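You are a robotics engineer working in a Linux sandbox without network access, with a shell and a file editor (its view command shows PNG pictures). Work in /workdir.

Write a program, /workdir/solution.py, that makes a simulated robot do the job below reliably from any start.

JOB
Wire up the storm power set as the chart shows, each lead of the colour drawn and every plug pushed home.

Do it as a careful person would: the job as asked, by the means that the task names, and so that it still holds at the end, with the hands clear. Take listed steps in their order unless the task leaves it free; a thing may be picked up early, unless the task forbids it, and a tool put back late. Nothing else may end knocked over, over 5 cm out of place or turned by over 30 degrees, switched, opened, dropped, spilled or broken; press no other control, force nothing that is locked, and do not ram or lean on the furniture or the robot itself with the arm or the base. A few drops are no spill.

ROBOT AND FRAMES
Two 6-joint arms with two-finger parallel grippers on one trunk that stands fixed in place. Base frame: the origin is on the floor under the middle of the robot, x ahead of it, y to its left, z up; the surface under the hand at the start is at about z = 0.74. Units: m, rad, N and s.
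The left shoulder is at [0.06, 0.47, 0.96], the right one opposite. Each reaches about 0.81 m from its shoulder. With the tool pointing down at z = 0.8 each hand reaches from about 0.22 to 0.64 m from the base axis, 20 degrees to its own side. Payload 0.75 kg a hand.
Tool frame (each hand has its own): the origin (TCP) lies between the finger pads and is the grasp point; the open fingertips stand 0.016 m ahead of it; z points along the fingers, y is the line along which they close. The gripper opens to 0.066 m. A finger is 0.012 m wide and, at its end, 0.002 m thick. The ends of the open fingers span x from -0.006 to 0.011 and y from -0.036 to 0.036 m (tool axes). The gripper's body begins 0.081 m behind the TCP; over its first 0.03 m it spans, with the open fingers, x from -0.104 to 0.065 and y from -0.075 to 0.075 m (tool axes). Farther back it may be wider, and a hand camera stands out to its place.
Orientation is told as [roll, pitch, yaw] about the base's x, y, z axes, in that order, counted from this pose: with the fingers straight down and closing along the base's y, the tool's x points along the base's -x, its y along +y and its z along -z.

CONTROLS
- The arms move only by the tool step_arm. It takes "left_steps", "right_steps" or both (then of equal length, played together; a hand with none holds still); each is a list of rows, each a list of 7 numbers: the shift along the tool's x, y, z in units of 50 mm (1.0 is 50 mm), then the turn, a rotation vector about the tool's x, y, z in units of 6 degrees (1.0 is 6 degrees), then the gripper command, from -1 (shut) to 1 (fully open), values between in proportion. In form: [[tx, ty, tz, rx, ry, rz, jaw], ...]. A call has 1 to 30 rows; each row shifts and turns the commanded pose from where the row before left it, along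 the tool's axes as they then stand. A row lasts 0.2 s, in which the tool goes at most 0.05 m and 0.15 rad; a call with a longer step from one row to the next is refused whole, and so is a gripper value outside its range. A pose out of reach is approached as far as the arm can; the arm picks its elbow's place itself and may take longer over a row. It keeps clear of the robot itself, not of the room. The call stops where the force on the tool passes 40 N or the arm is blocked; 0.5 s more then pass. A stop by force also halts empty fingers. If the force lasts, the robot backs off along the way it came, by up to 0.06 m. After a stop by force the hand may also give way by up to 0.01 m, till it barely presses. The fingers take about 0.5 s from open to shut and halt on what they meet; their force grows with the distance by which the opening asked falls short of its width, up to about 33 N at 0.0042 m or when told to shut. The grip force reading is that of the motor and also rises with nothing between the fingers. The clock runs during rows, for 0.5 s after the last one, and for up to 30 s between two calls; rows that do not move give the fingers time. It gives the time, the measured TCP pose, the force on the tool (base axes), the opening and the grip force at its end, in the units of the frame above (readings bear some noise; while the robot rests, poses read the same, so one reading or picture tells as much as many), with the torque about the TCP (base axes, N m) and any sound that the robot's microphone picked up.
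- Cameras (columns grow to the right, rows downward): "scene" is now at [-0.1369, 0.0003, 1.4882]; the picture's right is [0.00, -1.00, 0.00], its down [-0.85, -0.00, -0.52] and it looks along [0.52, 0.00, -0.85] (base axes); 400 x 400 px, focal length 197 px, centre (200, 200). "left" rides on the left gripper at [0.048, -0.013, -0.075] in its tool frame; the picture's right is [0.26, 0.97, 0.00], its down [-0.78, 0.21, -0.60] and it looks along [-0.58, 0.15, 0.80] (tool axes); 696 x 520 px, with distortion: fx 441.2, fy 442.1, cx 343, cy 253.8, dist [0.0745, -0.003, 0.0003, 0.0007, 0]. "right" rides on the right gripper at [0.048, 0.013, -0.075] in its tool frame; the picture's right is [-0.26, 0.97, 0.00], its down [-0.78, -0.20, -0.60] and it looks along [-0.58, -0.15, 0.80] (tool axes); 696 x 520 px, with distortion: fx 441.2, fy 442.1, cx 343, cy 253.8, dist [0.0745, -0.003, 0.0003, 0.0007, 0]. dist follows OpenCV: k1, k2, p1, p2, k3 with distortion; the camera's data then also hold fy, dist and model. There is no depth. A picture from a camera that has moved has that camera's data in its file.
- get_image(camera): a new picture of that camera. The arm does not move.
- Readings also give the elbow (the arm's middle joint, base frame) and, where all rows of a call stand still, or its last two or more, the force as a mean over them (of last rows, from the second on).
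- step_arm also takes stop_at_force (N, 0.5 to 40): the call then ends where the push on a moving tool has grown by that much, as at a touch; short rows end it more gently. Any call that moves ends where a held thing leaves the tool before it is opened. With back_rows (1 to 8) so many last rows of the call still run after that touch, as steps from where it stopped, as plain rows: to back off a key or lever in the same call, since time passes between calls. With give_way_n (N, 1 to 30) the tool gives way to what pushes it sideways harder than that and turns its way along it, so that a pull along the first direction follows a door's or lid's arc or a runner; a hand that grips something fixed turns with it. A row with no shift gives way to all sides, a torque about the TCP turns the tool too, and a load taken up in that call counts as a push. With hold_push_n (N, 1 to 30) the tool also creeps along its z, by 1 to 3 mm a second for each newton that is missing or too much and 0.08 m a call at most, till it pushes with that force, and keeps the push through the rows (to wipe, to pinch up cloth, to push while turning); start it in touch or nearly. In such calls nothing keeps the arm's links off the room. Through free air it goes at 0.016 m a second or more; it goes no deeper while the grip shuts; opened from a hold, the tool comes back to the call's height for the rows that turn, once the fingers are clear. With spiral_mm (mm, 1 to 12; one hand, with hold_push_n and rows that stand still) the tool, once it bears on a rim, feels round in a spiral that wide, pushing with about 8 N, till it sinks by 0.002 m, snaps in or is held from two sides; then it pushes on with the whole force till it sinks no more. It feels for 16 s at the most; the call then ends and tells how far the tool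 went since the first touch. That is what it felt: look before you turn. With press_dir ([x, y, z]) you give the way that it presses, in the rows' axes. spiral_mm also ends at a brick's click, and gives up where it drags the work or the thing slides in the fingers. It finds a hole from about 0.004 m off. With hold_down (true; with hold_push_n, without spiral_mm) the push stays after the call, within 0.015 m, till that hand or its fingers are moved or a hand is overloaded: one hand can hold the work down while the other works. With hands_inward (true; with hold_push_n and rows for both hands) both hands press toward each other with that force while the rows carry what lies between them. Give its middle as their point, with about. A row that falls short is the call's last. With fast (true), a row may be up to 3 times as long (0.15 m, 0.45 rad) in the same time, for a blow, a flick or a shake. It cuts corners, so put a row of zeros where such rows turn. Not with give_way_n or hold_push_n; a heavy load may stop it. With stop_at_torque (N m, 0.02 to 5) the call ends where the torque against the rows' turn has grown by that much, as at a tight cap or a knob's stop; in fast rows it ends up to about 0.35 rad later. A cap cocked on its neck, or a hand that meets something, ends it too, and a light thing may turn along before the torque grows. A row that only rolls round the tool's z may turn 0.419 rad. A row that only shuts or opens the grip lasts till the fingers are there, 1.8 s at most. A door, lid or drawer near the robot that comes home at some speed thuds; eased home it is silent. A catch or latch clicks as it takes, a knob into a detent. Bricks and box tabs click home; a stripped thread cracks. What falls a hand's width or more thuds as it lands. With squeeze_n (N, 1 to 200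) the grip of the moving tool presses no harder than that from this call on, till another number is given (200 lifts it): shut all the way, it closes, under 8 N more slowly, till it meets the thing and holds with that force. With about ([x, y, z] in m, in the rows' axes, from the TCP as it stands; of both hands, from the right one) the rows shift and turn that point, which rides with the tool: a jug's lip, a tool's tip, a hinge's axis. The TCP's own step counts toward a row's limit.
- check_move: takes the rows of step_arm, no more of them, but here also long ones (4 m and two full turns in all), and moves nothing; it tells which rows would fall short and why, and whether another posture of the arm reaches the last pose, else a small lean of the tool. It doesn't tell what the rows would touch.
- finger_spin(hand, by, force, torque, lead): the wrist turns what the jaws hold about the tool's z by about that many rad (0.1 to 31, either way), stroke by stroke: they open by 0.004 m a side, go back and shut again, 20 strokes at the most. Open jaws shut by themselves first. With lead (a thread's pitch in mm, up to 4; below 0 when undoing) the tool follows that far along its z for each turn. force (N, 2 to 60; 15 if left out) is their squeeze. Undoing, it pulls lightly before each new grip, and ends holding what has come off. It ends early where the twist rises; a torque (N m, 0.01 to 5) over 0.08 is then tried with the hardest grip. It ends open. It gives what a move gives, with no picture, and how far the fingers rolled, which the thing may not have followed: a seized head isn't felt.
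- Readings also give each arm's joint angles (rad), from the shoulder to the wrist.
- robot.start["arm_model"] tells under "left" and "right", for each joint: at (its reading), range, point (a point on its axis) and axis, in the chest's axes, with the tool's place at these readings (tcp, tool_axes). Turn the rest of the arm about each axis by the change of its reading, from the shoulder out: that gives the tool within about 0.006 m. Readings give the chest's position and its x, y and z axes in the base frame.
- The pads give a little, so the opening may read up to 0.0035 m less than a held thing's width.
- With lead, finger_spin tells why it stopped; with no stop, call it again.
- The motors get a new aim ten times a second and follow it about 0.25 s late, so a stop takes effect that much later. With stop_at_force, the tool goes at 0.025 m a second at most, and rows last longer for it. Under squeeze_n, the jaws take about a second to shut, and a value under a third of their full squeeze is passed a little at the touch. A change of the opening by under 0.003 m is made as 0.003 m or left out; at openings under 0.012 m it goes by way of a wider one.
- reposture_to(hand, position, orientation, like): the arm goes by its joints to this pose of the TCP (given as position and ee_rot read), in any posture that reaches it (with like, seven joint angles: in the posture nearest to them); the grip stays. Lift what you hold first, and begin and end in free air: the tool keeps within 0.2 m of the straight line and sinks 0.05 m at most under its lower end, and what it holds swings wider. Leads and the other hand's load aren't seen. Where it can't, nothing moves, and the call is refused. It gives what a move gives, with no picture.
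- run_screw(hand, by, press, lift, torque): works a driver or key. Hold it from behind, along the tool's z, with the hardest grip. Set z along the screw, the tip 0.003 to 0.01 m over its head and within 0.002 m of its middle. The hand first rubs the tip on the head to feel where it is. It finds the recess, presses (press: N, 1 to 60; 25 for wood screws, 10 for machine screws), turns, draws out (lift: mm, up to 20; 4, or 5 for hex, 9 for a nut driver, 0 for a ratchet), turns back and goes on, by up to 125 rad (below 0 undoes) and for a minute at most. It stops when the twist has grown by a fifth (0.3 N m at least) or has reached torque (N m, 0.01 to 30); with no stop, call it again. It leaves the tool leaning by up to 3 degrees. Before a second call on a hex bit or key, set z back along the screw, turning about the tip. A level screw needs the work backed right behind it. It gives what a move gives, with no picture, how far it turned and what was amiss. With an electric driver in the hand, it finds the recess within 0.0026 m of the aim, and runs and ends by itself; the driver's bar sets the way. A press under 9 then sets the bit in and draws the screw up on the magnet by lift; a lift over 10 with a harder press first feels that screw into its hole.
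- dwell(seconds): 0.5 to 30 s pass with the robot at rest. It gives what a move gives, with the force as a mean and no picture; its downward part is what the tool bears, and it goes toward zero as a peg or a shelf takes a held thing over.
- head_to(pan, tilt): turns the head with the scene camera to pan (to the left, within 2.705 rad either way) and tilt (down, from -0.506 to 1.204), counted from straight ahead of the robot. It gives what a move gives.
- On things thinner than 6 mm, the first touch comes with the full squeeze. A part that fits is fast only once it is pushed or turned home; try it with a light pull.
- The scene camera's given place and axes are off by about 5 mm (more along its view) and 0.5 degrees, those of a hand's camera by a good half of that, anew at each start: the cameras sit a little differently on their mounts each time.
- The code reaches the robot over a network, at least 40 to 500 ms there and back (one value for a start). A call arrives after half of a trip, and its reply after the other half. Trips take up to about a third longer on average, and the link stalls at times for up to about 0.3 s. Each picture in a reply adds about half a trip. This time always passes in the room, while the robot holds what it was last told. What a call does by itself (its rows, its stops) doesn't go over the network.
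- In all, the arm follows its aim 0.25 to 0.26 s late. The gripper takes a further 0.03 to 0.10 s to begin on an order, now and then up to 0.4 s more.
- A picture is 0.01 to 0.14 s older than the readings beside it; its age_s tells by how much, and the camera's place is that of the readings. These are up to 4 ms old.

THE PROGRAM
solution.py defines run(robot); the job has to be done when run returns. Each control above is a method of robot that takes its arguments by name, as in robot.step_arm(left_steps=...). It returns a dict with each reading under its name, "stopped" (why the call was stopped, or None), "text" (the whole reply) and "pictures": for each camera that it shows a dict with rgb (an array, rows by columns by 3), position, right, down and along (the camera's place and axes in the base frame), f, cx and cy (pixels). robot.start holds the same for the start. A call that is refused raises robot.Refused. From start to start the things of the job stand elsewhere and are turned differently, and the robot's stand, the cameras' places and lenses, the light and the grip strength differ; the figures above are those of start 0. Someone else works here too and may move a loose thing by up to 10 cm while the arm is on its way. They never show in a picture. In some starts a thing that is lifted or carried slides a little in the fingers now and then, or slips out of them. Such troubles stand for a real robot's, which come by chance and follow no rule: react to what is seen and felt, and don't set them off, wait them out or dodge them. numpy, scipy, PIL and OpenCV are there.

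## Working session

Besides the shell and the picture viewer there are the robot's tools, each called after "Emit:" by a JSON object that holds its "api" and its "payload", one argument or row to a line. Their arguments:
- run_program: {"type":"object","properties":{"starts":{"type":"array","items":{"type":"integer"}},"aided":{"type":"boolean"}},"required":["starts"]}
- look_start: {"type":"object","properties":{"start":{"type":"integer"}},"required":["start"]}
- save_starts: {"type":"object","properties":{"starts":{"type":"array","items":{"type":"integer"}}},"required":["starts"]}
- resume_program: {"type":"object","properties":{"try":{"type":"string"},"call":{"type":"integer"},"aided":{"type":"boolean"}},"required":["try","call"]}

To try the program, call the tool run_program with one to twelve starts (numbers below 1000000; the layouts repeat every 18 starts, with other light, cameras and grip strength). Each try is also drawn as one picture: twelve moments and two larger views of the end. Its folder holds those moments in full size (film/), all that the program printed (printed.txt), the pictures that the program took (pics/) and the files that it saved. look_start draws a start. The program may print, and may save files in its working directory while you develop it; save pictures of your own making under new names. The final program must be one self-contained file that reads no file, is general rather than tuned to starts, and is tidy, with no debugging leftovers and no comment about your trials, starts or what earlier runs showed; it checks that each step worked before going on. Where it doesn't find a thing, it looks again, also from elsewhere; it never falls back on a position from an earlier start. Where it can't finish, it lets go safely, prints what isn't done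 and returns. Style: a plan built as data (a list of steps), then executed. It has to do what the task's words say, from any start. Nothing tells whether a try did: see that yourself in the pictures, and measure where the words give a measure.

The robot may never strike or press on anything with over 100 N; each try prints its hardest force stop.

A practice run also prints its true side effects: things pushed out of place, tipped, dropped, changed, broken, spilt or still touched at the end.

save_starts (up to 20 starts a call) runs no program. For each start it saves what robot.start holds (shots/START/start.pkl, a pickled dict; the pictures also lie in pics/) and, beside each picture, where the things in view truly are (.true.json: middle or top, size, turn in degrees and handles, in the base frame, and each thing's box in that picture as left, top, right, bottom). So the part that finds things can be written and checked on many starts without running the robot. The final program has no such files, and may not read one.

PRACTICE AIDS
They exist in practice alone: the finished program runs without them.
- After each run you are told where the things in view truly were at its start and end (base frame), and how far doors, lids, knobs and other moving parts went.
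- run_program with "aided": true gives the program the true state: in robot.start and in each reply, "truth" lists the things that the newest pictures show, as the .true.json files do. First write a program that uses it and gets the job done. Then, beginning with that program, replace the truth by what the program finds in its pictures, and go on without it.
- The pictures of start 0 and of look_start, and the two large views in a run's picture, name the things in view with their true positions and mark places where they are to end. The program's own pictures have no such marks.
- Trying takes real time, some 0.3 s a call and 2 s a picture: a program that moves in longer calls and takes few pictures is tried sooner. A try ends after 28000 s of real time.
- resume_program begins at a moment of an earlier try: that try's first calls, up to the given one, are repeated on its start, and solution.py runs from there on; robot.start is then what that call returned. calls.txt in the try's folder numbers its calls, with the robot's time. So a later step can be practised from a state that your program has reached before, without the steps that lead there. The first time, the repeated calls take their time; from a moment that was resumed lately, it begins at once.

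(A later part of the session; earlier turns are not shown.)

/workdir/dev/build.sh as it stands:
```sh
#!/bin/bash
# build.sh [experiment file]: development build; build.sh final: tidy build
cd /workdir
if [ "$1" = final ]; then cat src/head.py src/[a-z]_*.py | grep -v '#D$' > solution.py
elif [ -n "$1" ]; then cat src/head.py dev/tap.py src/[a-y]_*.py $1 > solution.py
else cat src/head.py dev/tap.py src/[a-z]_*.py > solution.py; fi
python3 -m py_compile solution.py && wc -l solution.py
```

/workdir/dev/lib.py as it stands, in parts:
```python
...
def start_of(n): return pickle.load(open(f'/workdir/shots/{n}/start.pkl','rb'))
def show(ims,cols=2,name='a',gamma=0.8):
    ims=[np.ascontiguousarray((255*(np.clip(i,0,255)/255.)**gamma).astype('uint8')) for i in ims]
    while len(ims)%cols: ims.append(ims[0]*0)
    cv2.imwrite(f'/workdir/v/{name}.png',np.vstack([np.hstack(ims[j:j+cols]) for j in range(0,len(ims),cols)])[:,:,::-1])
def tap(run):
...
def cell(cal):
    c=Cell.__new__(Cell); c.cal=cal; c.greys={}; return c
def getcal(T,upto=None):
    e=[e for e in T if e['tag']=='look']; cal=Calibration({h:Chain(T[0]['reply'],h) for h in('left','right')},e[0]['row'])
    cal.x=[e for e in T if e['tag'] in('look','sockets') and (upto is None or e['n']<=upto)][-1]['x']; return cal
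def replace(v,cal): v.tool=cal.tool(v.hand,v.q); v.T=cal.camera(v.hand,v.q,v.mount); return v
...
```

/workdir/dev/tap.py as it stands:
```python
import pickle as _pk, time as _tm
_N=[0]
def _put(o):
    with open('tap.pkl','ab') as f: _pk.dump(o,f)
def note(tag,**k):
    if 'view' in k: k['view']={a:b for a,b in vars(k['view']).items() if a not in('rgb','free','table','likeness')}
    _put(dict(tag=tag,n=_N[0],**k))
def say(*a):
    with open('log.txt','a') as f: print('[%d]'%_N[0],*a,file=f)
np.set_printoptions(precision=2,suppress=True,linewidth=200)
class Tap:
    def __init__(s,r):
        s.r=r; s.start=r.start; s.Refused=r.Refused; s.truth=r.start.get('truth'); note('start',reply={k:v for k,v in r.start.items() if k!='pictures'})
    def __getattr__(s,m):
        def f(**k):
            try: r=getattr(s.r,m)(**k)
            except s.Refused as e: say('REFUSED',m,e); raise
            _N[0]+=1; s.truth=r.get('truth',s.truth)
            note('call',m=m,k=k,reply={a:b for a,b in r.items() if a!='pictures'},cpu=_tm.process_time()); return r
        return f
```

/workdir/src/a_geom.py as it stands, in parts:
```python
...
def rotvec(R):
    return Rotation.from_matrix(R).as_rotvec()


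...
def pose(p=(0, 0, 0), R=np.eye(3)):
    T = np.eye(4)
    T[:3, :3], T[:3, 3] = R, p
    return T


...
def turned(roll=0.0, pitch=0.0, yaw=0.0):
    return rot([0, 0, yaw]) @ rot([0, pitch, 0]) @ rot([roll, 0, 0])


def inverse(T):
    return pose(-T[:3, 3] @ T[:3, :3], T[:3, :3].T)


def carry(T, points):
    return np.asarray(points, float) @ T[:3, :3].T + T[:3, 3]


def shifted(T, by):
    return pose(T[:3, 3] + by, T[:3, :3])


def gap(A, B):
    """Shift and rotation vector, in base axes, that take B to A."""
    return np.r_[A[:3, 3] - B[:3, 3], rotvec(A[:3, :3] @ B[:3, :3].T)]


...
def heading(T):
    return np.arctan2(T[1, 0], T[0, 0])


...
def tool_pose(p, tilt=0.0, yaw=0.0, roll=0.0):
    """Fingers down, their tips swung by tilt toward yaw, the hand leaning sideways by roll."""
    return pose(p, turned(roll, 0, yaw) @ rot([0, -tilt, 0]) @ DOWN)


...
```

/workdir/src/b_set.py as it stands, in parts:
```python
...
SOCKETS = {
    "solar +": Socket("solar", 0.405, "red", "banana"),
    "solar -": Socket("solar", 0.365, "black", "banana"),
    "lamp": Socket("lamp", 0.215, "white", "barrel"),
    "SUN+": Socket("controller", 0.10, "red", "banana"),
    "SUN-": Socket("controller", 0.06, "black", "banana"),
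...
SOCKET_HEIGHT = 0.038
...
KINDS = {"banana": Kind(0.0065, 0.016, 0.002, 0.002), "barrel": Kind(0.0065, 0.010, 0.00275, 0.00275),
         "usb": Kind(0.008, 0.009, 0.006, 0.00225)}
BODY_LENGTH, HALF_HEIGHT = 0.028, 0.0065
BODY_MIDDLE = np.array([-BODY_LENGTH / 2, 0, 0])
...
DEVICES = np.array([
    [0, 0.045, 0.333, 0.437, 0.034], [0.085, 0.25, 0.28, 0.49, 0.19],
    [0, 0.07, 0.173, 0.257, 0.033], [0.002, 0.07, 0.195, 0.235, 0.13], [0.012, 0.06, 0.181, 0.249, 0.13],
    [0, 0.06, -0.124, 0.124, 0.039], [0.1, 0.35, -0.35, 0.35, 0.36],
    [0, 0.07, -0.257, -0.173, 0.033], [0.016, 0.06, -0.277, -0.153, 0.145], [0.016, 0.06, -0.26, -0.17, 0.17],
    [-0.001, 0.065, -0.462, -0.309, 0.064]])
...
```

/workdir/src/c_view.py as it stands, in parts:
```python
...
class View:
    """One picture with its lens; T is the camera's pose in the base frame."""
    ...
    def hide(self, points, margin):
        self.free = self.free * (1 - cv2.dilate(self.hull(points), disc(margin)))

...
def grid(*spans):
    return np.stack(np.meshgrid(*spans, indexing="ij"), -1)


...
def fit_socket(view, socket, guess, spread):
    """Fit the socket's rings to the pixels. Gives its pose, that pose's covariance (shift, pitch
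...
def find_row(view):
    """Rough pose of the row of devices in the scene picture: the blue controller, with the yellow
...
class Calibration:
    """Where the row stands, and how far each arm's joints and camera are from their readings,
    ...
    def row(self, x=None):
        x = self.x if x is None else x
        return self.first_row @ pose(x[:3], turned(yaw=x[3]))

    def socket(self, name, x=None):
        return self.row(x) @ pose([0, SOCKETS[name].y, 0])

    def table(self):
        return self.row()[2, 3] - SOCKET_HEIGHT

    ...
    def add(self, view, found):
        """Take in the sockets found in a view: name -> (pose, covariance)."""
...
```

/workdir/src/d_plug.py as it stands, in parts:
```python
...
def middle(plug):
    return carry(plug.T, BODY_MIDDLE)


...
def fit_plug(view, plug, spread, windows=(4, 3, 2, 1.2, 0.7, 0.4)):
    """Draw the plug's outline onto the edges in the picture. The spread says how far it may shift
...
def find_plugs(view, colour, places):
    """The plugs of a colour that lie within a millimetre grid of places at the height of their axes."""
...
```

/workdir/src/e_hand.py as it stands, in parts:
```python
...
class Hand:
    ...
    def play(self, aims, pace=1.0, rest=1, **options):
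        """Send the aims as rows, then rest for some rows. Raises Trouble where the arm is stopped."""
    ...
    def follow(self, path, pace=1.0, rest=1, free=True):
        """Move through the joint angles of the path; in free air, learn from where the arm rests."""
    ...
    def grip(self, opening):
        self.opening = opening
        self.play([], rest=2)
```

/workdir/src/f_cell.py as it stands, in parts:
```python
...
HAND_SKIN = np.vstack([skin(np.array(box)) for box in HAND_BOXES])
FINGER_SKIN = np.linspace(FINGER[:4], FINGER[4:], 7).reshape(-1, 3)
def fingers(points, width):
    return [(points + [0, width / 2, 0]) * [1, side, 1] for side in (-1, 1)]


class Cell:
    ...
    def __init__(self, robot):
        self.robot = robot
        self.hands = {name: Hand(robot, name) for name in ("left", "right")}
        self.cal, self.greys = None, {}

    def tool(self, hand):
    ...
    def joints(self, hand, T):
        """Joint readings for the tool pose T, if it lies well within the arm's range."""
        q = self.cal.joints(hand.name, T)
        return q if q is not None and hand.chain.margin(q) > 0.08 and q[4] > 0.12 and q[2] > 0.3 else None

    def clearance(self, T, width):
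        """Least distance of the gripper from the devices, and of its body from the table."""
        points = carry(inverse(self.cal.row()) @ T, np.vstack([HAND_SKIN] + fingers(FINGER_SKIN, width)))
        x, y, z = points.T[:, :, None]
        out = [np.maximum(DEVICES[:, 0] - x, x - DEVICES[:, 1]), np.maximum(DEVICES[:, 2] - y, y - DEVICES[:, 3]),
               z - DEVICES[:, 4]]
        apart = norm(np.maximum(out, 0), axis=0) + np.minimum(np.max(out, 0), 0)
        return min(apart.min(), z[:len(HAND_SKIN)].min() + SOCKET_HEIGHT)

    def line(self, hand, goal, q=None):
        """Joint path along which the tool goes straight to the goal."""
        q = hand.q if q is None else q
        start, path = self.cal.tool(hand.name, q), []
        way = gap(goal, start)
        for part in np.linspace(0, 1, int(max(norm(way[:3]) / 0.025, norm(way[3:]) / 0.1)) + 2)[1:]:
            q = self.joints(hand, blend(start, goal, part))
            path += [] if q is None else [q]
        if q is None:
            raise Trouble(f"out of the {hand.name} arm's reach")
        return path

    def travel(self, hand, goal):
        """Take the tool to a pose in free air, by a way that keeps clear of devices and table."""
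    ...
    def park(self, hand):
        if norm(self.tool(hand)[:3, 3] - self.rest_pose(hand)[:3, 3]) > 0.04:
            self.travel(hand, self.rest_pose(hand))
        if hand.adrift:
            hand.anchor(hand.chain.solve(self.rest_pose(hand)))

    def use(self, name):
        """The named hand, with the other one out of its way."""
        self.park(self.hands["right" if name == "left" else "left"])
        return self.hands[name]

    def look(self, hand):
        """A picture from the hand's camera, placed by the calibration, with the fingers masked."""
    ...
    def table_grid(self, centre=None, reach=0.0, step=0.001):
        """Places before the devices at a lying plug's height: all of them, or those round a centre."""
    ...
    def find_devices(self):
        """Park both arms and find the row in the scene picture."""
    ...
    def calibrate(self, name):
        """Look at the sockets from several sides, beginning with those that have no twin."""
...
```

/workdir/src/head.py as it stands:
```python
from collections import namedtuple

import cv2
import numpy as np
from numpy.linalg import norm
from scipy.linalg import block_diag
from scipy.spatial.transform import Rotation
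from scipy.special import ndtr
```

View /workdir/v/a.png

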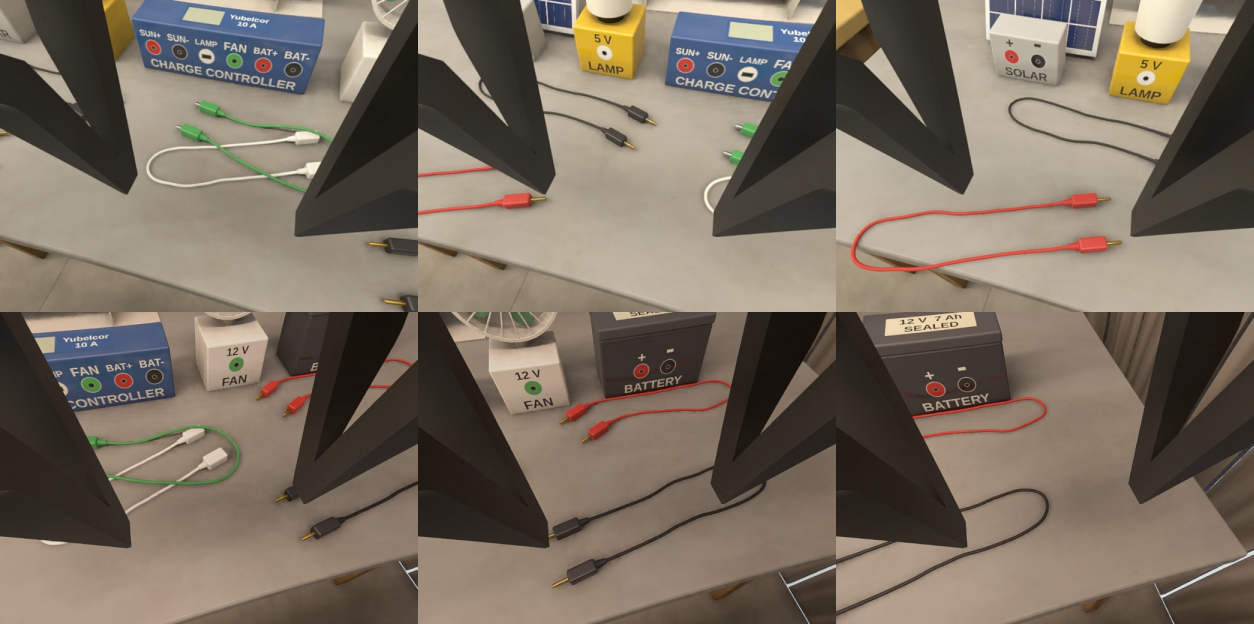

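```bash
cd /workdir && ls runs/004_start0/pics runs/005_start0/pics | grep png | tr '\n' ' '; cat runs/005_start0/calls.txt | cut -c1-200 | head -70; cat dev/mont.py
```

```text
000_left.png 000_right.png 000_scene.png 003_left.png 006_left.png 008_left.png 012_left.png 014_left.png 017_left.png 019_left.png 021_right.png 024_right.png 026_right.png 029_right.png 032_right.png 034_right.png 037_right.png 038_scene.png 020_left.png 022_left.png 025_left.png 027_left.png 029_left.png 031_left.png 034_left.png 1 1.9 s step_arm
2 4.7 s step_arm
3 4.9 s get_image
4 6.2 s step_arm
5 6.4 s get_image
6 8.8 s step_arm
7 9.0 s get_image
8 10.1 s step_arm
9 11.8 s step_arm
10 11.9 s get_image
11 13.2 s step_arm
12 13.4 s get_image
13 17.1 s step_arm
14 17.3 s get_image
15 18.4 s step_arm
16 18.5 s get_image
17 20.7 s step_arm
18 20.9 s get_image
19 25.0 s step_arm
20 25.1 s get_image
21 26.5 s step_arm
22 26.6 s get_image
23 28.2 s step_arm
24 28.3 s get_image
25 29.7 s step_arm
26 29.8 s get_image
27 31.3 s step_arm
28 31.5 s get_image
import sys,pickle,cv2,numpy as np
# usage: mont.py run idx,idx.. [x0,y0,w,h] [scale] [cols]
L=pickle.load(open(f'/workdir/runs/{sys.argv[1]}/log.pkl','rb'))
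idx=[int(i) for i in sys.argv[2].split(',')]
x0,y0,w,h=map(int,sys.argv[3].split(',')) if len(sys.argv)>3 else (0,0,696,520)
sc=float(sys.argv[4]) if len(sys.argv)>4 else 1; cols=int(sys.argv[5]) if len(sys.argv)>5 else 2
ims=[]
for i in idx:
    im=L[i]['pic']['rgb'][:,:,::-1]
    im=im[::-1,::-1][y0:y0+h,x0:x0+w] if L[i]['cam']!='scene' else cv2.resize(im[50:230,70:330],(w,h),interpolation=cv2.INTER_CUBIC)
    im=cv2.resize((255*(im/255.)**0.8).astype('uint8'),None,fx=sc,fy=sc,interpolation=cv2.INTER_CUBIC if sc>1 else cv2.INTER_AREA)
    cv2.putText(im,f"{i} {L[i]['tag']}",(3,14),0,0.5,(0,255,255),1); ims.append(im)
while len(ims)%cols: ims.append(ims[0]*0)
cv2.imwrite('/workdir/v/a.png',np.vstack([np.hstack(ims[j:j+cols]) for j in range(0,len(ims),cols)]))
```

```bash
cd /workdir && cat > dev/t17.py <<'E'
exec(open('/workdir/dev/lib.py').read())
fs=['005_start0/pics/020_left.png','005_start0/pics/025_left.png','005_start0/pics/029_left.png','004_start0/pics/034_right.png']
show([cv2.imread('/workdir/runs/'+f)[::-1,::-1,::-1][60:400,130:560] for f in fs],2)
E
rm -f v/a.png; python3 dev/t17.py
```

```text
(no output)
```

View /workdir/v/a.png

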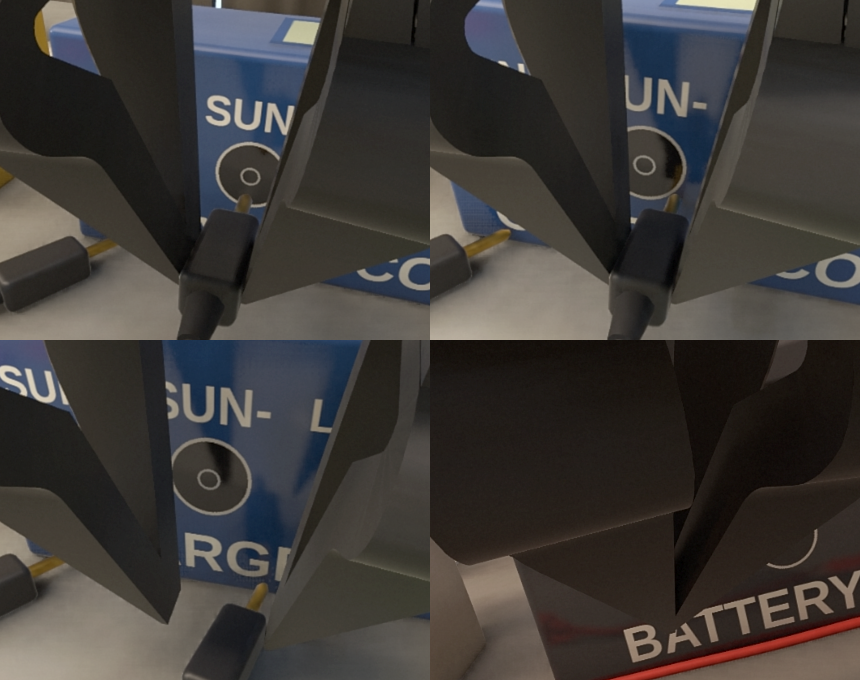

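```bash
cd /workdir && cat > dev/t18.py <<'E'
exec(open('/workdir/dev/lib.py').read())
out={}
for st in range(18):
    s=start_of(st)
    if st<9: row=getcal(tap(f'010_start{st}')).row(); row[2,3]=0.778
    else: row=find_row(View(s['pictures']['scene']))
    P={}
    for f in glob.glob(f'/workdir/shots/{st}/pics/*.true.json')+glob.glob(f'/workdir/shots/{st}/*.true.json'):
        j=json.load(open(f)); j=j['things'] if isinstance(j,dict) and 'things' in j else j
        for t in j:
            if 'plug' in t['name']: P[tuple(t['centre'])]=t
    if row is None: print(st,'no row'); continue
    pl=[]
    for t in P.values():
        col=t['name'].split()[0]; kind='usb' if max(t['size'][:2])>0.015 else 'banana' if col in('red','black') else 'barrel'
        T=pose(np.r_[t['centre'][:2],0.7465],turned(yaw=np.radians(t['yaw']+90)))@pose([(0.038-KINDS[kind].pin_length)/2,0,0])
        pl.append((col,kind,T))
    out[st]=(row,pl)
    print(st,(row[:2,3]*1e3).round(),len(pl),' '.join('%s%s(%d,%d,%d)'%(c[0],'U' if k=='usb' else '',*(carry(inverse(row),carry(T,BODY_MIDDLE))[:2]*1e3),np.degrees(heading(T))) for c,k,T in sorted(pl,key=lambda p:(p[0],p[2][1,3]))))
pickle.dump(out,open('/workdir/dev/layouts.pkl','wb'))
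E
ls shots/3 shots/3/pics; python3 dev/t18.py
```

```text
shots/3:
pics
start.pkl

shots/3/pics:
000_left.json
000_left.png
000_left.true.json
000_right.json
000_right.png
000_right.true.json
000_scene.json
000_scene.png
000_scene.true.json
0 [540.   6.] 10 b(-64,142,-111) b(-109,160,-111) g(-59,-7,77) g(-106,4,77) r(-63,-293,119) r(-20,-268,119) r(-219,240,-70) r(-174,255,-70) wU(-123,-155,-70) w(-78,-138,-69)
1 [495.  -7.] 9 b(-126,245,-89) b(-78,247,-89) g(-159,19,83) r(-55,-183,83) r(-102,-178,83) r(-218,256,-71) r(-172,272,-71) w(-51,15,-112) wU(-96,32,-112)
2 [546.  53.] 10 b(-132,157,-62) b(-97,193,-76) g(-168,40,72) g(-214,54,72) r(-104,-166,101) r(-57,-157,101) r(-237,170,-90) r(-189,171,-86) w(-52,-46,-127) wU(-90,-18,-127)
3 [490. -48.] 9 b(-201,-260,96) b(-153,-254,96) b(-147,214,-75) b(-100,226,-75) r(-29,-266,119) r(-240,225,-77) r(-193,236,-77) wU(-88,-106,-79) w(-41,-97,-79)
4 [540. -51.] 10 b(-40,170,-95) b(-88,174,-95) g(-204,91,95) g(-156,95,95) r(-136,-201,94) r(-88,-199,94) r(-201,222,-89) r(-249,223,-89) wU(-129,-75,-83) w(-81,-69,-83)
5 [491. -49.] 10 b(-191,-187,126) b(-80,248,-70) b(-35,265,-70) g(-217,80,96) r(-80,-181,103) r(-33,-170,103) r(-252,172,-81) r(-204,179,-81) w(-61,25,-116) wU(-104,46,-116)
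6 [ 500. -149.] 7 b(-236,-165,81) b(-148,158,-61) b(-106,181,-59) g(-128,-5,87) r(-91,-208,123) r(-256,224,-82) r(-206,227,-84)
7 [546.   3.] 10 b(-75,147,-104) b(-122,159,-104) g(-198,-51,70) g(-243,-34,70) r(-111,-186,107) r(-64,-172,107) r(-181,171,-95) r(-229,175,-95) w(-51,-92,-121) wU(-92,-66,-121)
8 [495. -51.] 10 b(-213,-236,84) b(-62,208,-113) b(-107,226,-113) g(-167,191,95) r(-62,-214,59) r(-98,-183,58) r(-173,260,-117) r(-216,281,-117) wU(-105,-35,-87) w(-57,-31,-86)
9 [550. -10.] 8 b(-188,-182,80) b(-235,-174,80) b(-68,251,-114) b(-112,270,-114) g(-212,-18,80) r(-189,227,-81) w(-48,-130,-102) wU(-95,-119,-102)
10 [ 505. -105.] 10 b(-137,192,-85) b(-91,201,-83) g(-239,133,109) g(-194,149,109) r(-57,-173,62) r(-100,-151,64) r(-209,250,-102) r(-250,262,-111) w(-117,9,-91) wU(-166,11,-91)
11 [560.  10.] 8 b(-254,-243,94) b(-206,-240,94) b(-108,213,-117) b(-151,235,-117) g(-202,-41,76) r(-158,-256,114) wU(-101,-108,-55) w(-63,-80,-55)
12 [ 545. -105.] 10 b(-206,-155,86) b(-254,-152,86) b(-125,225,-58) b(-85,251,-57) g(-187,66,105) r(-135,-233,91) r(-87,-232,91) r(-202,194,-77) wU(-109,-118,-79) w(-63,-109,-79)
13 [510. -95.] 8 b(-221,-259,89) b(-173,-259,89) b(-45,116,-126) b(-84,145,-126) r(-134,-239,90) r(-86,-239,90) w(-45,-129,-91) wU(-93,-127,-91)
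14 [ 550. -105.] 10 b(-51,145,-108) b(-96,160,-108) g(-207,64,84) g(-255,70,84) r(-155,-156,95) r(-107,-152,95) r(-246,186,-88) r(-198,187,-88) wU(-107,-19,-64) w(-64,1,-64)
15 [ 560. -115.] 10 b(-109,231,-65) b(-67,254,-63) g(-246,-27,117) g(-203,-5,117) r(-95,-199,128) r(-58,-169,128) r(-207,219,-90) r(-254,220,-95) w(-51,-88,-105) wU(-97,-76,-105)
16 [535. -90.] 10 b(-221,-230,81) b(-22,187,-105) b(-68,199,-105) g(-214,-5,90) g(-166,-5,90) r(-54,-164,112) r(-9,-146,112) r(-186,167,-63) w(-56,-26,-104) wU(-103,-15,-104)
17 [540.  45.] 8 b(-146,-175,79) b(-194,-167,79) b(-42,195,-114) b(-86,215,-114) r(-127,-251,117) r(-174,180,-118) w(-111,-15,-120) wU(-152,8,-120)
```

```bash
cd /workdir && python3 - <<'E'
import re
s=open('src/f_cell.py').read()
s=s.replace('''        self.cal, self.greys = None, {}
''','''        self.cal, self.greys, self.plugged = None, {}, set()
''')
old=s[s.index('    def clearance(self'):s.index('    def line(self')]
new='''    def clearance(self, T, width, but=None):
        """Least distance of the gripper from the devices and the plugs in them (but for one), and of
        its body from the table. The fingers, whose place is better known, are allowed more."""
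        boxes = np.vstack([DEVICES] + [[-0.04, 0, SOCKETS[name].y - 0.008, SOCKETS[name].y + 0.008, HALF_HEIGHT]
                                       for name in self.plugged - {but}])
        points = carry(inverse(self.cal.row()) @ T, np.vstack([HAND_SKIN] + fingers(FINGER_SKIN, width)))
        x, y, z = points.T[:, :, None]
        out = [np.maximum(boxes[:, 0] - x, x - boxes[:, 1]), np.maximum(boxes[:, 2] - y, y - boxes[:, 3]), z - boxes[:, 4]]
        apart = (norm(np.maximum(out, 0), axis=0) + np.minimum(np.max(out, 0), 0)).min(1)
        body = len(HAND_SKIN)
        return min(apart[:body].min(), apart[body:].min() + 0.005, z[:body].min() + SOCKET_HEIGHT)

'''
s=s.replace(old,new)
open('src/f_cell.py','w').write(s)
s=open('dev/lib.py').read()
s=s.replace("c.cal=cal; c.greys={};","c.cal=cal; c.greys={}; c.plugged=set();")
open('dev/lib.py','w').write(s)
E
cat > src/g_grasp.py <<'E'

# ---------------------------------------------------------------- choosing a grasp

# The hand's tilt toward the pin, its lean sideways and its turn from the pin's heading.
Grasp = namedtuple("Grasp", "hand tilt lean turn")
TILTS = (0.35, 0.43, 0.27, 0.5, 0.57, 0.64)
HOVER = pose([0, 0, -0.055])


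def grip_pose(tilt, lean=0.0, turn=0.0):
    """Pose of the tool in the axes of a lying plug, with the fingertips down at the table."""
    T = tool_pose(BODY_MIDDLE - [0.001, 0, 0], tilt, turn, lean)
    tips = grid([-0.006, 0.006], [-HALF_HEIGHT, HALF_HEIGHT], [0.016]).reshape(-1, 3) @ T[:3, :3].T
    return T @ pose([0, 0, (HALF_HEIGHT + tips[:, 2].min()) / -T[2, 2]])


def opening_for(kind):
    return 2 * KINDS[kind].half_width + 0.018


def lying_flat(T):
    return pose(carry(T, BODY_MIDDLE), turned(yaw=heading(T))) @ pose(-BODY_MIDDLE)


class Planner(Cell):
    """Which hand is to hold a plug in which way. Options are rated by a cost; inf if impossible."""

    def strain(self, hand, poses, width, but=None):
        """Cost of the tool's poses, of which the first is the tight one."""
        cost = 0.0
        for T in poses:
            q = self.joints(hand, T)
            if q is None:
                return np.inf
            cost = max(cost, 2 * max(0.6 - q[2], 0) + 3 * max(0.3 - q[4], 0))
        room = self.clearance(poses[0], width, but)
        return cost + 100 * max(0.009 - room, 0) if room > 0.003 else np.inf

    def grasp_cost(self, grasp, T, kind):
        tool = lying_flat(T) @ grip_pose(*grasp[1:])
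        return 2 * abs(grasp.lean) + self.strain(grasp.hand, [tool, tool @ HOVER], opening_for(kind))

    def best_roll(self, hand, held, name):
        """Cost and roll about the pin with which a plug, held so in the tool's axes, best goes in."""
        kind, best = SOCKETS[name].kind, (np.inf, 0.0)
        for roll in (0,) if kind == "usb" else (0, 0.15, -0.15, 0.3, -0.3, 0.45, -0.45, 0.6, -0.6):
            if abs(roll) < best[0]:
                home = self.cal.socket(name) @ pose(R=turned(roll))
                poses = [home @ pose([-back, 0, 0]) @ inverse(held) for back in (0, 0.05)]
                best = min(best, (abs(roll) + self.strain(hand, poses, 2 * KINDS[kind].half_width + 0.008, name), roll))
        return best

    def holds(self, name):
        """The hands and tilts with which the socket can be served, with their costs."""
        options = [(2 * abs(tilt - TILTS[0]) + self.best_roll(hand, inverse(grip_pose(tilt)), name)[0], hand, tilt)
                   for hand in self.hands.values() for tilt in TILTS]
        return sorted((option for option in options if option[0] < np.inf), key=lambda option: option[0])

    def direct_grasp(self, T, kind, holds):
        """Cost and grasp for a plug lying at T that serves to plug it in."""
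        best = np.inf, None
        for cost, hand, tilt in holds:
            for lean in (0, 0.1, -0.1, 0.2, -0.2, 0.3, -0.3):
                if cost + 2 * abs(lean) < best[0]:
                    grasp = Grasp(hand, tilt, lean, 0.0)
                    best = min(best, (cost + self.grasp_cost(grasp, T, kind), grasp), key=lambda option: option[0])
        return best

    def any_grasp(self, T, kind):
        """Cost and grasp for a plug lying at T that serves to lay it down elsewhere."""
        best = np.inf, None
        for turn in (0, np.pi, 0.4, -0.4, np.pi + 0.4, np.pi - 0.4):
            for lean in (0, 0.15, -0.15, 0.3, -0.3, 0.45, -0.45, 0.6, -0.6):
                for tilt in (0.2, 0.0, 0.4, -0.2, 0.6):
                    cost = 0.3 * abs(tilt - 0.2) + 3 * abs(np.sin(turn)) + 0.1 * (abs(turn) > 2)
                    for hand in self.hands.values() if cost + 2 * abs(lean) < best[0] else ():
                        grasp = Grasp(hand, tilt, lean, turn)
                        best = min(best, (cost + self.grasp_cost(grasp, T, kind), grasp), key=lambda option: option[0])
        return best
E
cat > dev/t19.py <<'E'
exec(open('/workdir/dev/lib.py').read())
L=pickle.load(open('/workdir/dev/layouts.pkl','rb'))
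class R: pass
for st,(row,pl) in L.items():
    r=R(); r.start=start_of(st); c=Planner(r); c.cal=Calibration({n:h.chain for n,h in c.hands.items()},row)
    t0=time.time(); H={}
    for n in SOCKETS:
        c.plugged={m for m in SOCKETS if m!=n}; H[n]=c.holds(n)
    print(st,(row[:2,3]*1e3).round(),' '.join('%s:%s'%(n[:3]+n[-1],'%s%.2f/%.1f/%.2f'%(h[0][1].name[0],h[0][2],h[0][0],c.best_roll(h[0][1],inverse(grip_pose(h[0][2])),n)[1]) if h else 'NONE') for n,h in H.items()),'%.1fs'%(time.time()-t0))
    c.plugged=set(); o=[]
    for col,kind,T in pl:
        p=carry(inverse(row),carry(T,BODY_MIDDLE))
        for n,s in SOCKETS.items():
            if s.colour==col and s.kind==kind and (kind!='banana' or s.y*p[1]>0):
                cost,g=c.direct_grasp(T,kind,H[n])
                if cost>1.0+H[n][0][0] if H[n] else True:
                    c2,g2=c.any_grasp(T,kind)
                    o.append('%s(%d,%d,%d)>%s %.1f'%(col[0],p[0]*1e3,p[1]*1e3,np.degrees(heading(T)),n,cost)+(' [%.1f %s %.1f %.2f %.1f]'%(c2,g2.hand.name[0],*g2[1:]) if g2 else ' NOGRASP'))
    print('      ',' ; '.join(o))
E
python3 dev/t19.py
```

```text
0 [540.   6.] sol+:l0.35/0.0/0.00 sol-:l0.35/0.0/0.00 lamp:l0.57/0.4/0.00 SUN+:l0.35/0.0/0.00 SUN-:l0.35/0.0/0.00 LAMP:l0.43/0.2/0.00 FANN:r0.35/0.1/0.15 BAT+:r0.35/0.0/0.00 BAT-:r0.35/0.0/0.00 fann:r0.64/0.6/0.00 bat+:r0.35/0.0/0.00 bat-:r0.35/0.0/0.00 1.0s
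       r(-63,-293,119)>BAT+ inf [0.2 r 0.4 0.00 3.1] ; r(-63,-293,119)>battery + inf [0.2 r 0.4 0.00 3.1] ; r(-20,-268,119)>BAT+ inf [0.8 r 0.6 0.30 3.1] ; r(-20,-268,119)>battery + inf [0.8 r 0.6 0.30 3.1] ; w(-78,-138,-69)>lamp inf [0.0 r 0.2 0.00 0.0] ; w(-123,-155,-70)>LAMP inf [0.0 r 0.2 0.00 0.0]
1 [495.  -7.] sol+:l0.35/0.1/0.15 sol-:l0.35/0.0/0.00 lamp:l0.57/0.4/0.00 SUN+:l0.35/0.0/0.00 SUN-:l0.35/0.0/0.00 LAMP:l0.35/0.0/0.00 FANN:r0.35/0.0/0.00 BAT+:r0.35/0.0/0.00 BAT-:r0.35/0.0/0.00 fann:r0.64/0.6/0.00 bat+:r0.35/0.1/0.00 bat-:r0.35/0.1/-0.15 1.0s
       
2 [546.  53.] sol+:l0.35/0.0/0.00 sol-:l0.35/0.0/0.00 lamp:l0.57/0.4/0.00 SUN+:l0.35/0.0/0.00 SUN-:l0.35/0.0/0.00 LAMP:l0.35/0.0/0.00 FANN:l0.35/0.0/0.00 BAT+:r0.35/0.1/0.15 BAT-:r0.35/0.0/0.00 fann:r0.64/0.6/0.00 bat+:r0.35/0.0/0.00 bat-:r0.35/0.0/0.00 1.0s
       w(-52,-46,-127)>lamp inf [0.2 r 0.4 0.00 3.1]
3 [490. -48.] sol+:l0.35/0.1/0.00 sol-:l0.35/0.0/0.00 lamp:l0.57/0.4/0.00 SUN+:l0.35/0.0/0.00 SUN-:l0.35/0.0/0.00 LAMP:r0.35/0.0/0.00 FANN:r0.35/0.0/0.00 BAT+:r0.35/0.0/0.00 BAT-:r0.35/0.0/0.00 fann:r0.64/0.6/0.00 bat+:r0.35/0.1/-0.15 bat-:r0.27/0.2/0.00 0.8s
       r(-29,-266,119)>BAT+ inf [0.8 r 0.4 0.30 3.1] ; r(-29,-266,119)>battery + inf [0.8 r 0.4 0.30 3.1] ; w(-41,-97,-79)>lamp inf [0.3 r 0.2 0.15 0.0]
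4 [540. -51.] sol+:l0.35/0.0/0.00 sol-:l0.35/0.0/0.00 lamp:l0.57/0.4/0.00 SUN+:l0.35/0.0/0.00 SUN-:l0.35/0.1/-0.15 LAMP:r0.35/0.0/0.00 FANN:r0.35/0.0/0.00 BAT+:r0.35/0.0/0.00 BAT-:r0.35/0.0/0.00 fann:r0.64/0.6/0.00 bat+:r0.35/0.0/0.00 bat-:r0.35/0.0/0.00 0.8s
       b(-40,170,-95)>solar - inf [0.6 l 0.2 0.00 3.1] ; b(-40,170,-95)>SUN- inf [0.6 l 0.2 0.00 3.1] ; w(-81,-69,-83)>lamp inf [0.0 r 0.2 0.00 0.0]
5 [491. -49.] sol+:l0.35/0.0/0.00 sol-:l0.35/0.0/0.00 lamp:l0.57/0.4/0.00 SUN+:l0.35/0.0/0.00 SUN-:l0.35/0.0/0.00 LAMP:r0.35/0.0/0.00 FANN:r0.35/0.0/0.00 BAT+:r0.35/0.0/0.00 BAT-:r0.35/0.0/0.00 fann:r0.64/0.6/0.00 bat+:r0.35/0.1/-0.15 bat-:r0.27/0.2/0.00 0.5s
       r(-33,-170,103)>BAT+ inf [0.8 r 0.4 0.30 3.1] ; r(-33,-170,103)>battery + inf [0.8 r 0.4 0.30 3.1]
6 [ 500. -149.] sol+:l0.35/0.0/0.00 sol-:l0.35/0.0/0.00 lamp:l0.57/0.4/0.00 SUN+:r0.35/0.0/0.00 SUN-:r0.35/0.0/0.00 LAMP:r0.35/0.0/0.00 FANN:r0.35/0.0/0.00 BAT+:r0.35/0.0/0.00 BAT-:r0.35/0.0/0.00 fann:r0.64/0.7/-0.15 bat+:r0.35/0.1/0.15 bat-:r0.35/0.1/0.00 0.7s
       
7 [546.   3.] sol+:l0.35/0.0/0.00 sol-:l0.35/0.0/0.00 lamp:l0.57/0.4/0.00 SUN+:l0.35/0.0/0.00 SUN-:l0.35/0.0/0.00 LAMP:l0.43/0.2/0.00 FANN:r0.35/0.1/0.15 BAT+:r0.35/0.0/0.00 BAT-:r0.35/0.0/0.00 fann:r0.64/0.6/0.00 bat+:r0.35/0.0/0.00 bat-:r0.35/0.0/0.00 0.7s
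       w(-51,-92,-121)>lamp inf [0.1 r 0.2 0.00 3.1]
8 [495. -51.] sol+:l0.35/0.0/0.00 sol-:l0.35/0.0/0.00 lamp:l0.57/0.4/0.00 SUN+:l0.35/0.0/0.00 SUN-:l0.35/0.0/0.00 LAMP:r0.35/0.0/0.00 FANN:r0.35/0.0/0.00 BAT+:r0.35/0.0/0.00 BAT-:r0.35/0.0/0.00 fann:r0.64/0.6/0.00 bat+:r0.35/0.1/-0.15 bat-:r0.27/0.2/0.00 0.7s
       b(-62,208,-113)>solar - 1.3 [0.2 l 0.4 0.00 3.1] ; b(-62,208,-113)>SUN- 1.3 [0.2 l 0.4 0.00 3.1]
9 [550. -10.] sol+:l0.35/0.0/0.00 sol-:l0.35/0.0/0.00 lamp:l0.57/0.4/0.00 SUN+:l0.35/0.0/0.00 SUN-:l0.35/0.0/0.00 LAMP:l0.57/0.4/0.00 FANN:r0.35/0.1/0.15 BAT+:r0.35/0.0/0.00 BAT-:r0.35/0.0/0.00 fann:r0.64/0.6/0.00 bat+:r0.35/0.0/0.00 bat-:r0.35/0.0/0.00 0.6s
       w(-48,-130,-102)>lamp inf [0.5 r 0.2 0.15 0.0] ; w(-95,-119,-102)>LAMP inf [0.0 r 0.2 0.00 0.0]
10 [ 505. -105.] sol+:l0.35/0.0/0.00 sol-:l0.35/0.0/0.00 lamp:l0.57/0.4/0.00 SUN+:r0.35/0.0/0.00 SUN-:r0.35/0.0/0.00 LAMP:r0.35/0.0/0.00 FANN:r0.35/0.0/0.00 BAT+:r0.35/0.0/0.00 BAT-:r0.35/0.0/0.00 fann:r0.64/0.7/0.00 bat+:r0.27/0.2/0.00 bat-:r0.35/0.1/0.15 0.6s
       
11 [560.  10.] sol+:l0.35/0.0/0.00 sol-:l0.35/0.0/0.00 lamp:l0.57/0.4/0.00 SUN+:l0.35/0.0/0.00 SUN-:l0.35/0.0/0.00 LAMP:l0.50/0.3/0.00 FANN:l0.35/0.3/-0.30 BAT+:r0.35/0.0/0.00 BAT-:r0.35/0.0/0.00 fann:r0.64/0.6/0.00 bat+:r0.35/0.0/0.00 bat-:r0.35/0.0/0.00 0.7s
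       
12 [ 545. -105.] sol+:l0.35/0.0/0.00 sol-:l0.35/0.0/0.00 lamp:l0.57/0.4/0.00 SUN+:r0.35/0.1/0.15 SUN-:r0.35/0.0/0.00 LAMP:r0.35/0.0/0.00 FANN:r0.35/0.0/0.00 BAT+:r0.35/0.0/0.00 BAT-:r0.35/0.0/0.00 fann:r0.64/0.7/-0.15 bat+:r0.35/0.0/0.00 bat-:r0.35/0.0/0.00 0.7s
       w(-63,-109,-79)>lamp inf [0.0 r 0.2 0.00 0.0]
13 [510. -95.] sol+:l0.35/0.0/0.00 sol-:l0.35/0.0/0.00 lamp:l0.57/0.4/0.00 SUN+:l0.35/0.0/0.00 SUN-:r0.35/0.0/0.00 LAMP:r0.35/0.0/0.00 FANN:r0.35/0.0/0.00 BAT+:r0.35/0.0/0.00 BAT-:r0.35/0.0/0.00 fann:r0.64/0.6/0.00 bat+:r0.35/0.1/-0.15 bat-:r0.35/0.1/0.15 0.7s
       b(-45,116,-126)>solar - inf [0.2 r 0.4 0.00 3.1] ; b(-45,116,-126)>SUN- inf [0.2 r 0.4 0.00 3.1] ; w(-45,-129,-91)>lamp inf [0.3 r 0.2 0.15 0.0]
14 [ 550. -105.] sol+:l0.35/0.0/0.00 sol-:l0.35/0.0/0.00 lamp:l0.57/0.4/0.00 SUN+:l0.35/0.3/-0.30 SUN-:r0.35/0.0/0.00 LAMP:r0.35/0.0/0.00 FANN:r0.35/0.0/0.00 BAT+:r0.35/0.0/0.00 BAT-:r0.35/0.0/0.00 fann:r0.64/0.7/-0.15 bat+:r0.35/0.0/0.00 bat-:r0.35/0.0/0.00 0.8s
       b(-51,145,-108)>solar - inf [0.4 l 0.0 0.15 0.0] ; b(-51,145,-108)>SUN- inf [0.4 l 0.0 0.15 0.0] ; w(-64,1,-64)>lamp inf [0.0 r 0.2 0.00 0.0]
15 [ 560. -115.] sol+:l0.35/0.0/0.00 sol-:l0.35/0.0/0.00 lamp:l0.57/0.4/0.00 SUN+:r0.35/0.3/0.30 SUN-:r0.35/0.0/0.00 LAMP:r0.35/0.0/0.00 FANN:r0.35/0.0/0.00 BAT+:r0.35/0.0/0.00 BAT-:r0.35/0.0/0.00 fann:r0.64/0.7/-0.15 bat+:r0.35/0.0/0.00 bat-:r0.35/0.0/0.00 0.5s
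       r(-58,-169,128)>BAT+ inf [0.1 r -0.2 0.00 0.0] ; r(-58,-169,128)>battery + inf [0.1 r -0.2 0.00 0.0] ; w(-51,-88,-105)>lamp inf [0.3 r 0.2 0.15 0.0]
16 [535. -90.] sol+:l0.35/0.0/0.00 sol-:l0.35/0.0/0.00 lamp:l0.57/0.4/0.00 SUN+:l0.35/0.1/-0.15 SUN-:r0.35/0.0/0.00 LAMP:r0.35/0.0/0.00 FANN:r0.35/0.0/0.00 BAT+:r0.35/0.0/0.00 BAT-:r0.35/0.0/0.00 fann:r0.64/0.7/0.00 bat+:r0.35/0.1/0.00 bat-:r0.35/0.1/0.00 0.6s
       b(-22,187,-105)>solar - inf [0.9 l 0.4 -0.30 3.1] ; b(-22,187,-105)>SUN- inf [0.9 l 0.4 -0.30 3.1] ; r(-54,-164,112)>BAT+ 1.1 [0.4 r 0.2 0.15 3.1] ; r(-54,-164,112)>battery + 1.1 [0.4 r 0.2 0.15 3.1] ; r(-9,-146,112)>BAT+ inf [1.3 r 0.2 0.30 3.1] ; r(-9,-146,112)>battery + inf [1.3 r 0.2 0.30 3.1] ; w(-56,-26,-104)>lamp inf [0.1 r 0.0 0.00 0.0]
17 [540.  45.] sol+:l0.35/0.0/0.00 sol-:l0.35/0.0/0.00 lamp:l0.57/0.4/0.00 SUN+:l0.35/0.0/0.00 SUN-:l0.35/0.0/0.00 LAMP:l0.35/0.0/0.00 FANN:l0.35/0.1/-0.15 BAT+:r0.35/0.1/0.15 BAT-:r0.35/0.0/0.00 fann:r0.64/0.6/0.00 bat+:r0.35/0.0/0.00 bat-:r0.35/0.0/0.00 0.6s
       b(-42,195,-114)>solar - inf [0.5 l 0.4 -0.15 3.1] ; b(-42,195,-114)>SUN- inf [0.5 l 0.4 -0.15 3.1]
```

```bash
cd /workdir && cat > dev/e2.py <<'E'
HELD=[0.003,0.002,0.003,0.08,0.15,0.06]
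def pick(c,g,plug):
    hand=c.use(g.hand.name); hand.opening=hand.FULL
    G=grip_pose(*g[1:])
    c.travel(hand,lying_flat(plug.T)@G@HOVER); v=c.look(hand)
    F=find_plugs(v,plug.colour,c.table_grid(middle(plug),0.07))
    p=min(F,key=lambda p:norm(middle(p)-middle(plug))); note('near',plug=tuple(p))
    say('near',p.kind,'%.2f'%p.score,(middle(p)-middle(plug))*1e3,np.degrees(rotvec(p.T[:3,:3]@plug.T[:3,:3].T)))
    p=p._replace(kind=plug.kind)
    goal=lying_flat(p.T)@G; goal[2,3]+=c.cal.table()+HALF_HEIGHT-middle(p)[2]-0.003
    hand.opening=opening_for(p.kind); hand.play([],rest=1)
    hand.follow(c.line(hand,goal),pace=0.6,free=False); say('down',gap(c.tool(hand),goal)*1e3,hand.force)
    hand.grip(0); say('width',hand.width*1e3)
    held=p._replace(T=inverse(grip_pose(g.tilt,0,g.turn)))
    say('guess',gap(inverse(c.tool(hand))@p.T,held.T)*1e3)
    hand.follow(c.line(hand,shifted(c.tool(hand),[0,0,0.04])),pace=0.6)
    v=c.look(hand); return see(v,held,'lift')
def see(v,held,tag):
    f=fit_plug(v,held._replace(T=v.tool@held.T),HELD); f=f._replace(T=inverse(v.tool)@f.T)
    d=inverse(held.T)@f.T; say(tag,'held %.2f'%f.score,d[:3,3]*1e3,np.degrees(rotvec(d[:3,:3])))
    note('held',held=tuple(f),guess=tuple(held),what=tag); return f if f.score>0.4 else held
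def measure(c,hand,held,name,S,tag):
    v=c.look(hand); held=see(v,held,tag)
    for part in PARTS[held.kind]: v.hide(carry(v.tool@held.T,part),3)
    fit=fit_socket(v,SOCKETS[name],S,[0.003]*3+[0.01]*2)
    if fit: say('  socket %.2f'%fit[2],gap(fit[0],S)[:3]*1e3,np.sqrt(np.diag(fit[1])[:3])*1e3)
    if fit and fit[2]>0.8: S=pose(fit[0][:3,3],S[:3,:3])
    E=inverse(S)@v.tool@held.T; tip=carry(E,[KINDS[held.kind].pin_length,0,0])
    say('  tip',tip*1e3,np.degrees(rotvec(E[:3,:3]))); note('measure',name=name,S=S,tip=tip,what=tag)
    return held,S,tip
def insert(c,hand,held,name):
    L=KINDS[held.kind].pin_length; S=c.cal.socket(name); roll=c.best_roll(hand,held.T,name)[1]
    def goal(depth): return S@pose([depth-L,0,0],turned(roll))@inverse(held.T)
    c.travel(hand,goal(-0.05)); hand.follow(c.line(hand,goal(-0.03)),pace=0.6)
    held,S,tip=measure(c,hand,held,name,S,'s30')
    hand.follow(c.line(hand,goal(-0.015)),pace=0.6); held,S,tip=measure(c,hand,held,name,S,'s15')
    for k in range(3):
        hand.follow(c.line(hand,goal(-0.004)),pace=0.6); held,S,tip=measure(c,hand,held,name,S,'s4')
        if norm(tip[1:])<0.0008: break
    def tipnow(): return carry(inverse(S)@c.tool(hand)@held.T,[L,0,0])
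    for d in [0.002,0.006]+list(np.arange(0.01,0.06,0.004)):
        hand.follow([c.cal.joints(hand.name,goal(d))],pace=0.6,rest=2,free=False); f=hand.force@S[:3,:3]
        note('push',hand=hand.name,q=hand.q,aim=hand.aim,force=hand.force,torque=hand.reply[hand.name+'_wrist_torque'],depth=d,tip=tipnow())
        say('  push %.0f'%(d*1e3),tipnow()*1e3,f,[ (k,x) for k,x in hand.reply.items() if 'sound' in k])
        if d==0.006: measure(c,hand,held,name,S,'d6')
        if -f[0]>26 or norm(f)>30: break
    measure(c,hand,held,name,S,'end')
    hand.follow([hand.q.copy()],rest=2,free=False); say('  relaxed',tipnow()*1e3,hand.force)
    hand.grip(2*KINDS[held.kind].half_width+0.01)
    hand.follow(c.line(hand,c.tool(hand)@pose([0,0,-0.03])),pace=0.6); hand.opening=hand.FULL; hand.play([],rest=2); c.look(hand); note('after',name=name); c.plugged.add(name)
def run(robot):
    robot=Tap(robot); c=Planner(robot); c.find_devices()
    for name in c.hands: c.calibrate(name)
    row=c.cal.row(); P=[]
    for t in robot.start['truth']:
        if 'plug' not in t['name']: continue
        col=t['name'].split()[0]; kind='usb' if max(t['size'][:2])>0.015 else 'banana' if col in('red','black') else 'barrel'
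        P.append(Plug(col,kind,pose(np.r_[t['centre'][:2],c.cal.table()+HALF_HEIGHT],turned(yaw=np.radians(t['yaw']+90)))@pose([(0.038-KINDS[kind].pin_length)/2,0,0]),1))
    for name in ('LAMP','FAN','SUN-','BAT+','solar +','battery -'):
        s=SOCKETS[name]; H=c.holds(name)
        O=[(c.direct_grasp(p.T,p.kind,H),p) for p in P if p.colour==s.colour and p.kind==s.kind and (s.kind!='banana' or s.y*carry(inverse(row),middle(p))[1]>0)]
        O=[o for o in O if o[0][0]<1.5]
        if not O: say('skip',name); continue
        (cost,g),p=min(O,key=lambda o:o[0][0]); say('=====',name,g.hand.name,g[1:])
        try: insert(c,g.hand,pick(c,g,p),name)
        except Exception as e:
            import traceback; say('FAIL',traceback.format_exc()[-400:]); g.hand.grip(0.03); g.hand.follow(c.line(g.hand,shifted(c.tool(g.hand),[-0.03,0,0.05]))); c.park(g.hand)
    for h in c.hands.values(): c.park(h)
E
dev/build.sh dev/e2.py
```

```text
1076 solution.py
```

Emit:
{"api": "run_program", "payload": {
  "starts": [1,8,12],
  "aided": true
}}

```text
start 1: the program ran to its end; ended at 271 s after 159 calls; force stops 1, the hardest at 40 N; side effects: none; picture: runs/011_start1/film.png
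truly, at the start (base frame, m): red lead middle [0.257, 0.387, 0.742]; red plug middle [0.326, 0.264, 0.746], turned -161.0 degrees; red plug middle [0.28, 0.249, 0.746], turned -161.0 degrees; green lead middle [0.297, -0.097, 0.742]; green plug middle [0.336, 0.014, 0.746], turned -7.0 degrees; black lead middle [0.393, 0.376, 0.742]; black plug middle [0.419, 0.238, 0.746], turned -179.0 degrees; black plug middle [0.371, 0.237, 0.746], turned -179.0 degrees; red lead middle [0.398, -0.321, 0.742]; red plug middle [0.391, -0.182, 0.746], turned -7.0 degrees; red plug middle [0.438, -0.187, 0.746], turned -7.0 degrees; white lead middle [0.454, 0.128, 0.742]; white plug middle [0.444, 0.009, 0.746], turned 158.0 degrees; white plug middle [0.399, 0.027, 0.746], turned 158.0 degrees; black lead middle [0.239, -0.284, 0.742]; wiring chart middle [0.724, -0.111, 0.918], turned -75.0 degrees
truly, at the end (base frame, m): red lead middle [0.303, 0.411, 0.749]; red plug middle [0.484, 0.405, 0.78], turned -90.0 degrees; green lead middle [0.343, -0.073, 0.743]; black lead middle [0.393, 0.376, 0.742]; red lead middle [0.338, -0.147, 0.744]; white lead middle [0.365, 0.067, 0.745]; black lead middle [0.265, -0.27, 0.742]

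start 8: the program ran to its end; ended at 265 s after 192 calls; force stops 0; side effects: none; picture: runs/011_start8/film.png
truly, at the start (base frame, m): red lead middle [0.363, 0.342, 0.742]; red plug middle [0.322, 0.208, 0.746], turned 153.0 degrees; red plug middle [0.279, 0.229, 0.746], turned 153.0 degrees; green lead middle [0.316, 0.024, 0.742]; green plug middle [0.329, 0.141, 0.746], turned 5.0 degrees; black lead middle [0.446, 0.295, 0.742]; black plug middle [0.433, 0.155, 0.746], turned 157.0 degrees; black plug middle [0.388, 0.173, 0.746], turned 157.0 degrees; red lead middle [0.336, -0.36, 0.743]; red plug middle [0.397, -0.231, 0.746], turned -32.0 degrees; red plug middle [0.433, -0.263, 0.746], turned -31.0 degrees; white lead middle [0.407, 0.031, 0.742]; white plug middle [0.438, -0.082, 0.746], turned -176.0 degrees; white plug middle [0.39, -0.085, 0.746], turned -177.0 degrees; black lead middle [0.289, -0.42, 0.743]; black plug middle [0.281, -0.283, 0.746], turned -6.0 degrees
truly, at the end (base frame, m): red lead middle [0.359, 0.421, 0.748]; red plug middle [0.484, 0.355, 0.78], turned -90.0 degrees; green lead middle [0.316, 0.024, 0.742]; black lead middle [0.406, 0.28, 0.751]; red lead middle [0.345, -0.236, 0.761]; white lead middle [0.391, 0.026, 0.743]; black lead middle [0.306, -0.459, 0.749]

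start 12: the program ran to its end; ended at 334 s after 215 calls; force stops 1, the hardest at 40 N; side effects: none; picture: runs/011_start12/film.png
truly, at the start (base frame, m): red lead middle [0.288, 0.216, 0.742]; red plug middle [0.343, 0.087, 0.746], turned -167.0 degrees; green lead middle [0.365, -0.155, 0.742]; green plug middle [0.358, -0.038, 0.746], turned 15.0 degrees; black lead middle [0.367, 0.248, 0.742]; black plug middle [0.461, 0.144, 0.746], turned -147.0 degrees; black plug middle [0.421, 0.118, 0.746], turned -148.0 degrees; red lead middle [0.435, -0.474, 0.742]; red plug middle [0.409, -0.336, 0.746], turned 1.0 degrees; red plug middle [0.457, -0.335, 0.746], turned 1.0 degrees; white lead middle [0.436, -0.106, 0.742]; white plug middle [0.482, -0.214, 0.746], turned -169.0 degrees; white plug middle [0.435, -0.223, 0.746], turned -169.0 degrees; black lead middle [0.306, -0.394, 0.742]; black plug middle [0.291, -0.255, 0.746], turned -4.0 degrees; black plug middle [0.339, -0.258, 0.746], turned -4.0 degrees
truly, at the end (base frame, m): red lead middle [0.337, 0.259, 0.748]; red plug middle [0.534, 0.305, 0.78], turned -89.0 degrees; green lead middle [0.387, -0.169, 0.743]; black lead middle [0.423, 0.223, 0.744]; red lead middle [0.392, -0.249, 0.751]; white lead middle [0.436, -0.089, 0.743]; black lead middle [0.351, -0.426, 0.743]; black plug middle [0.498, -0.502, 0.746], turned -117.0 degrees
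```

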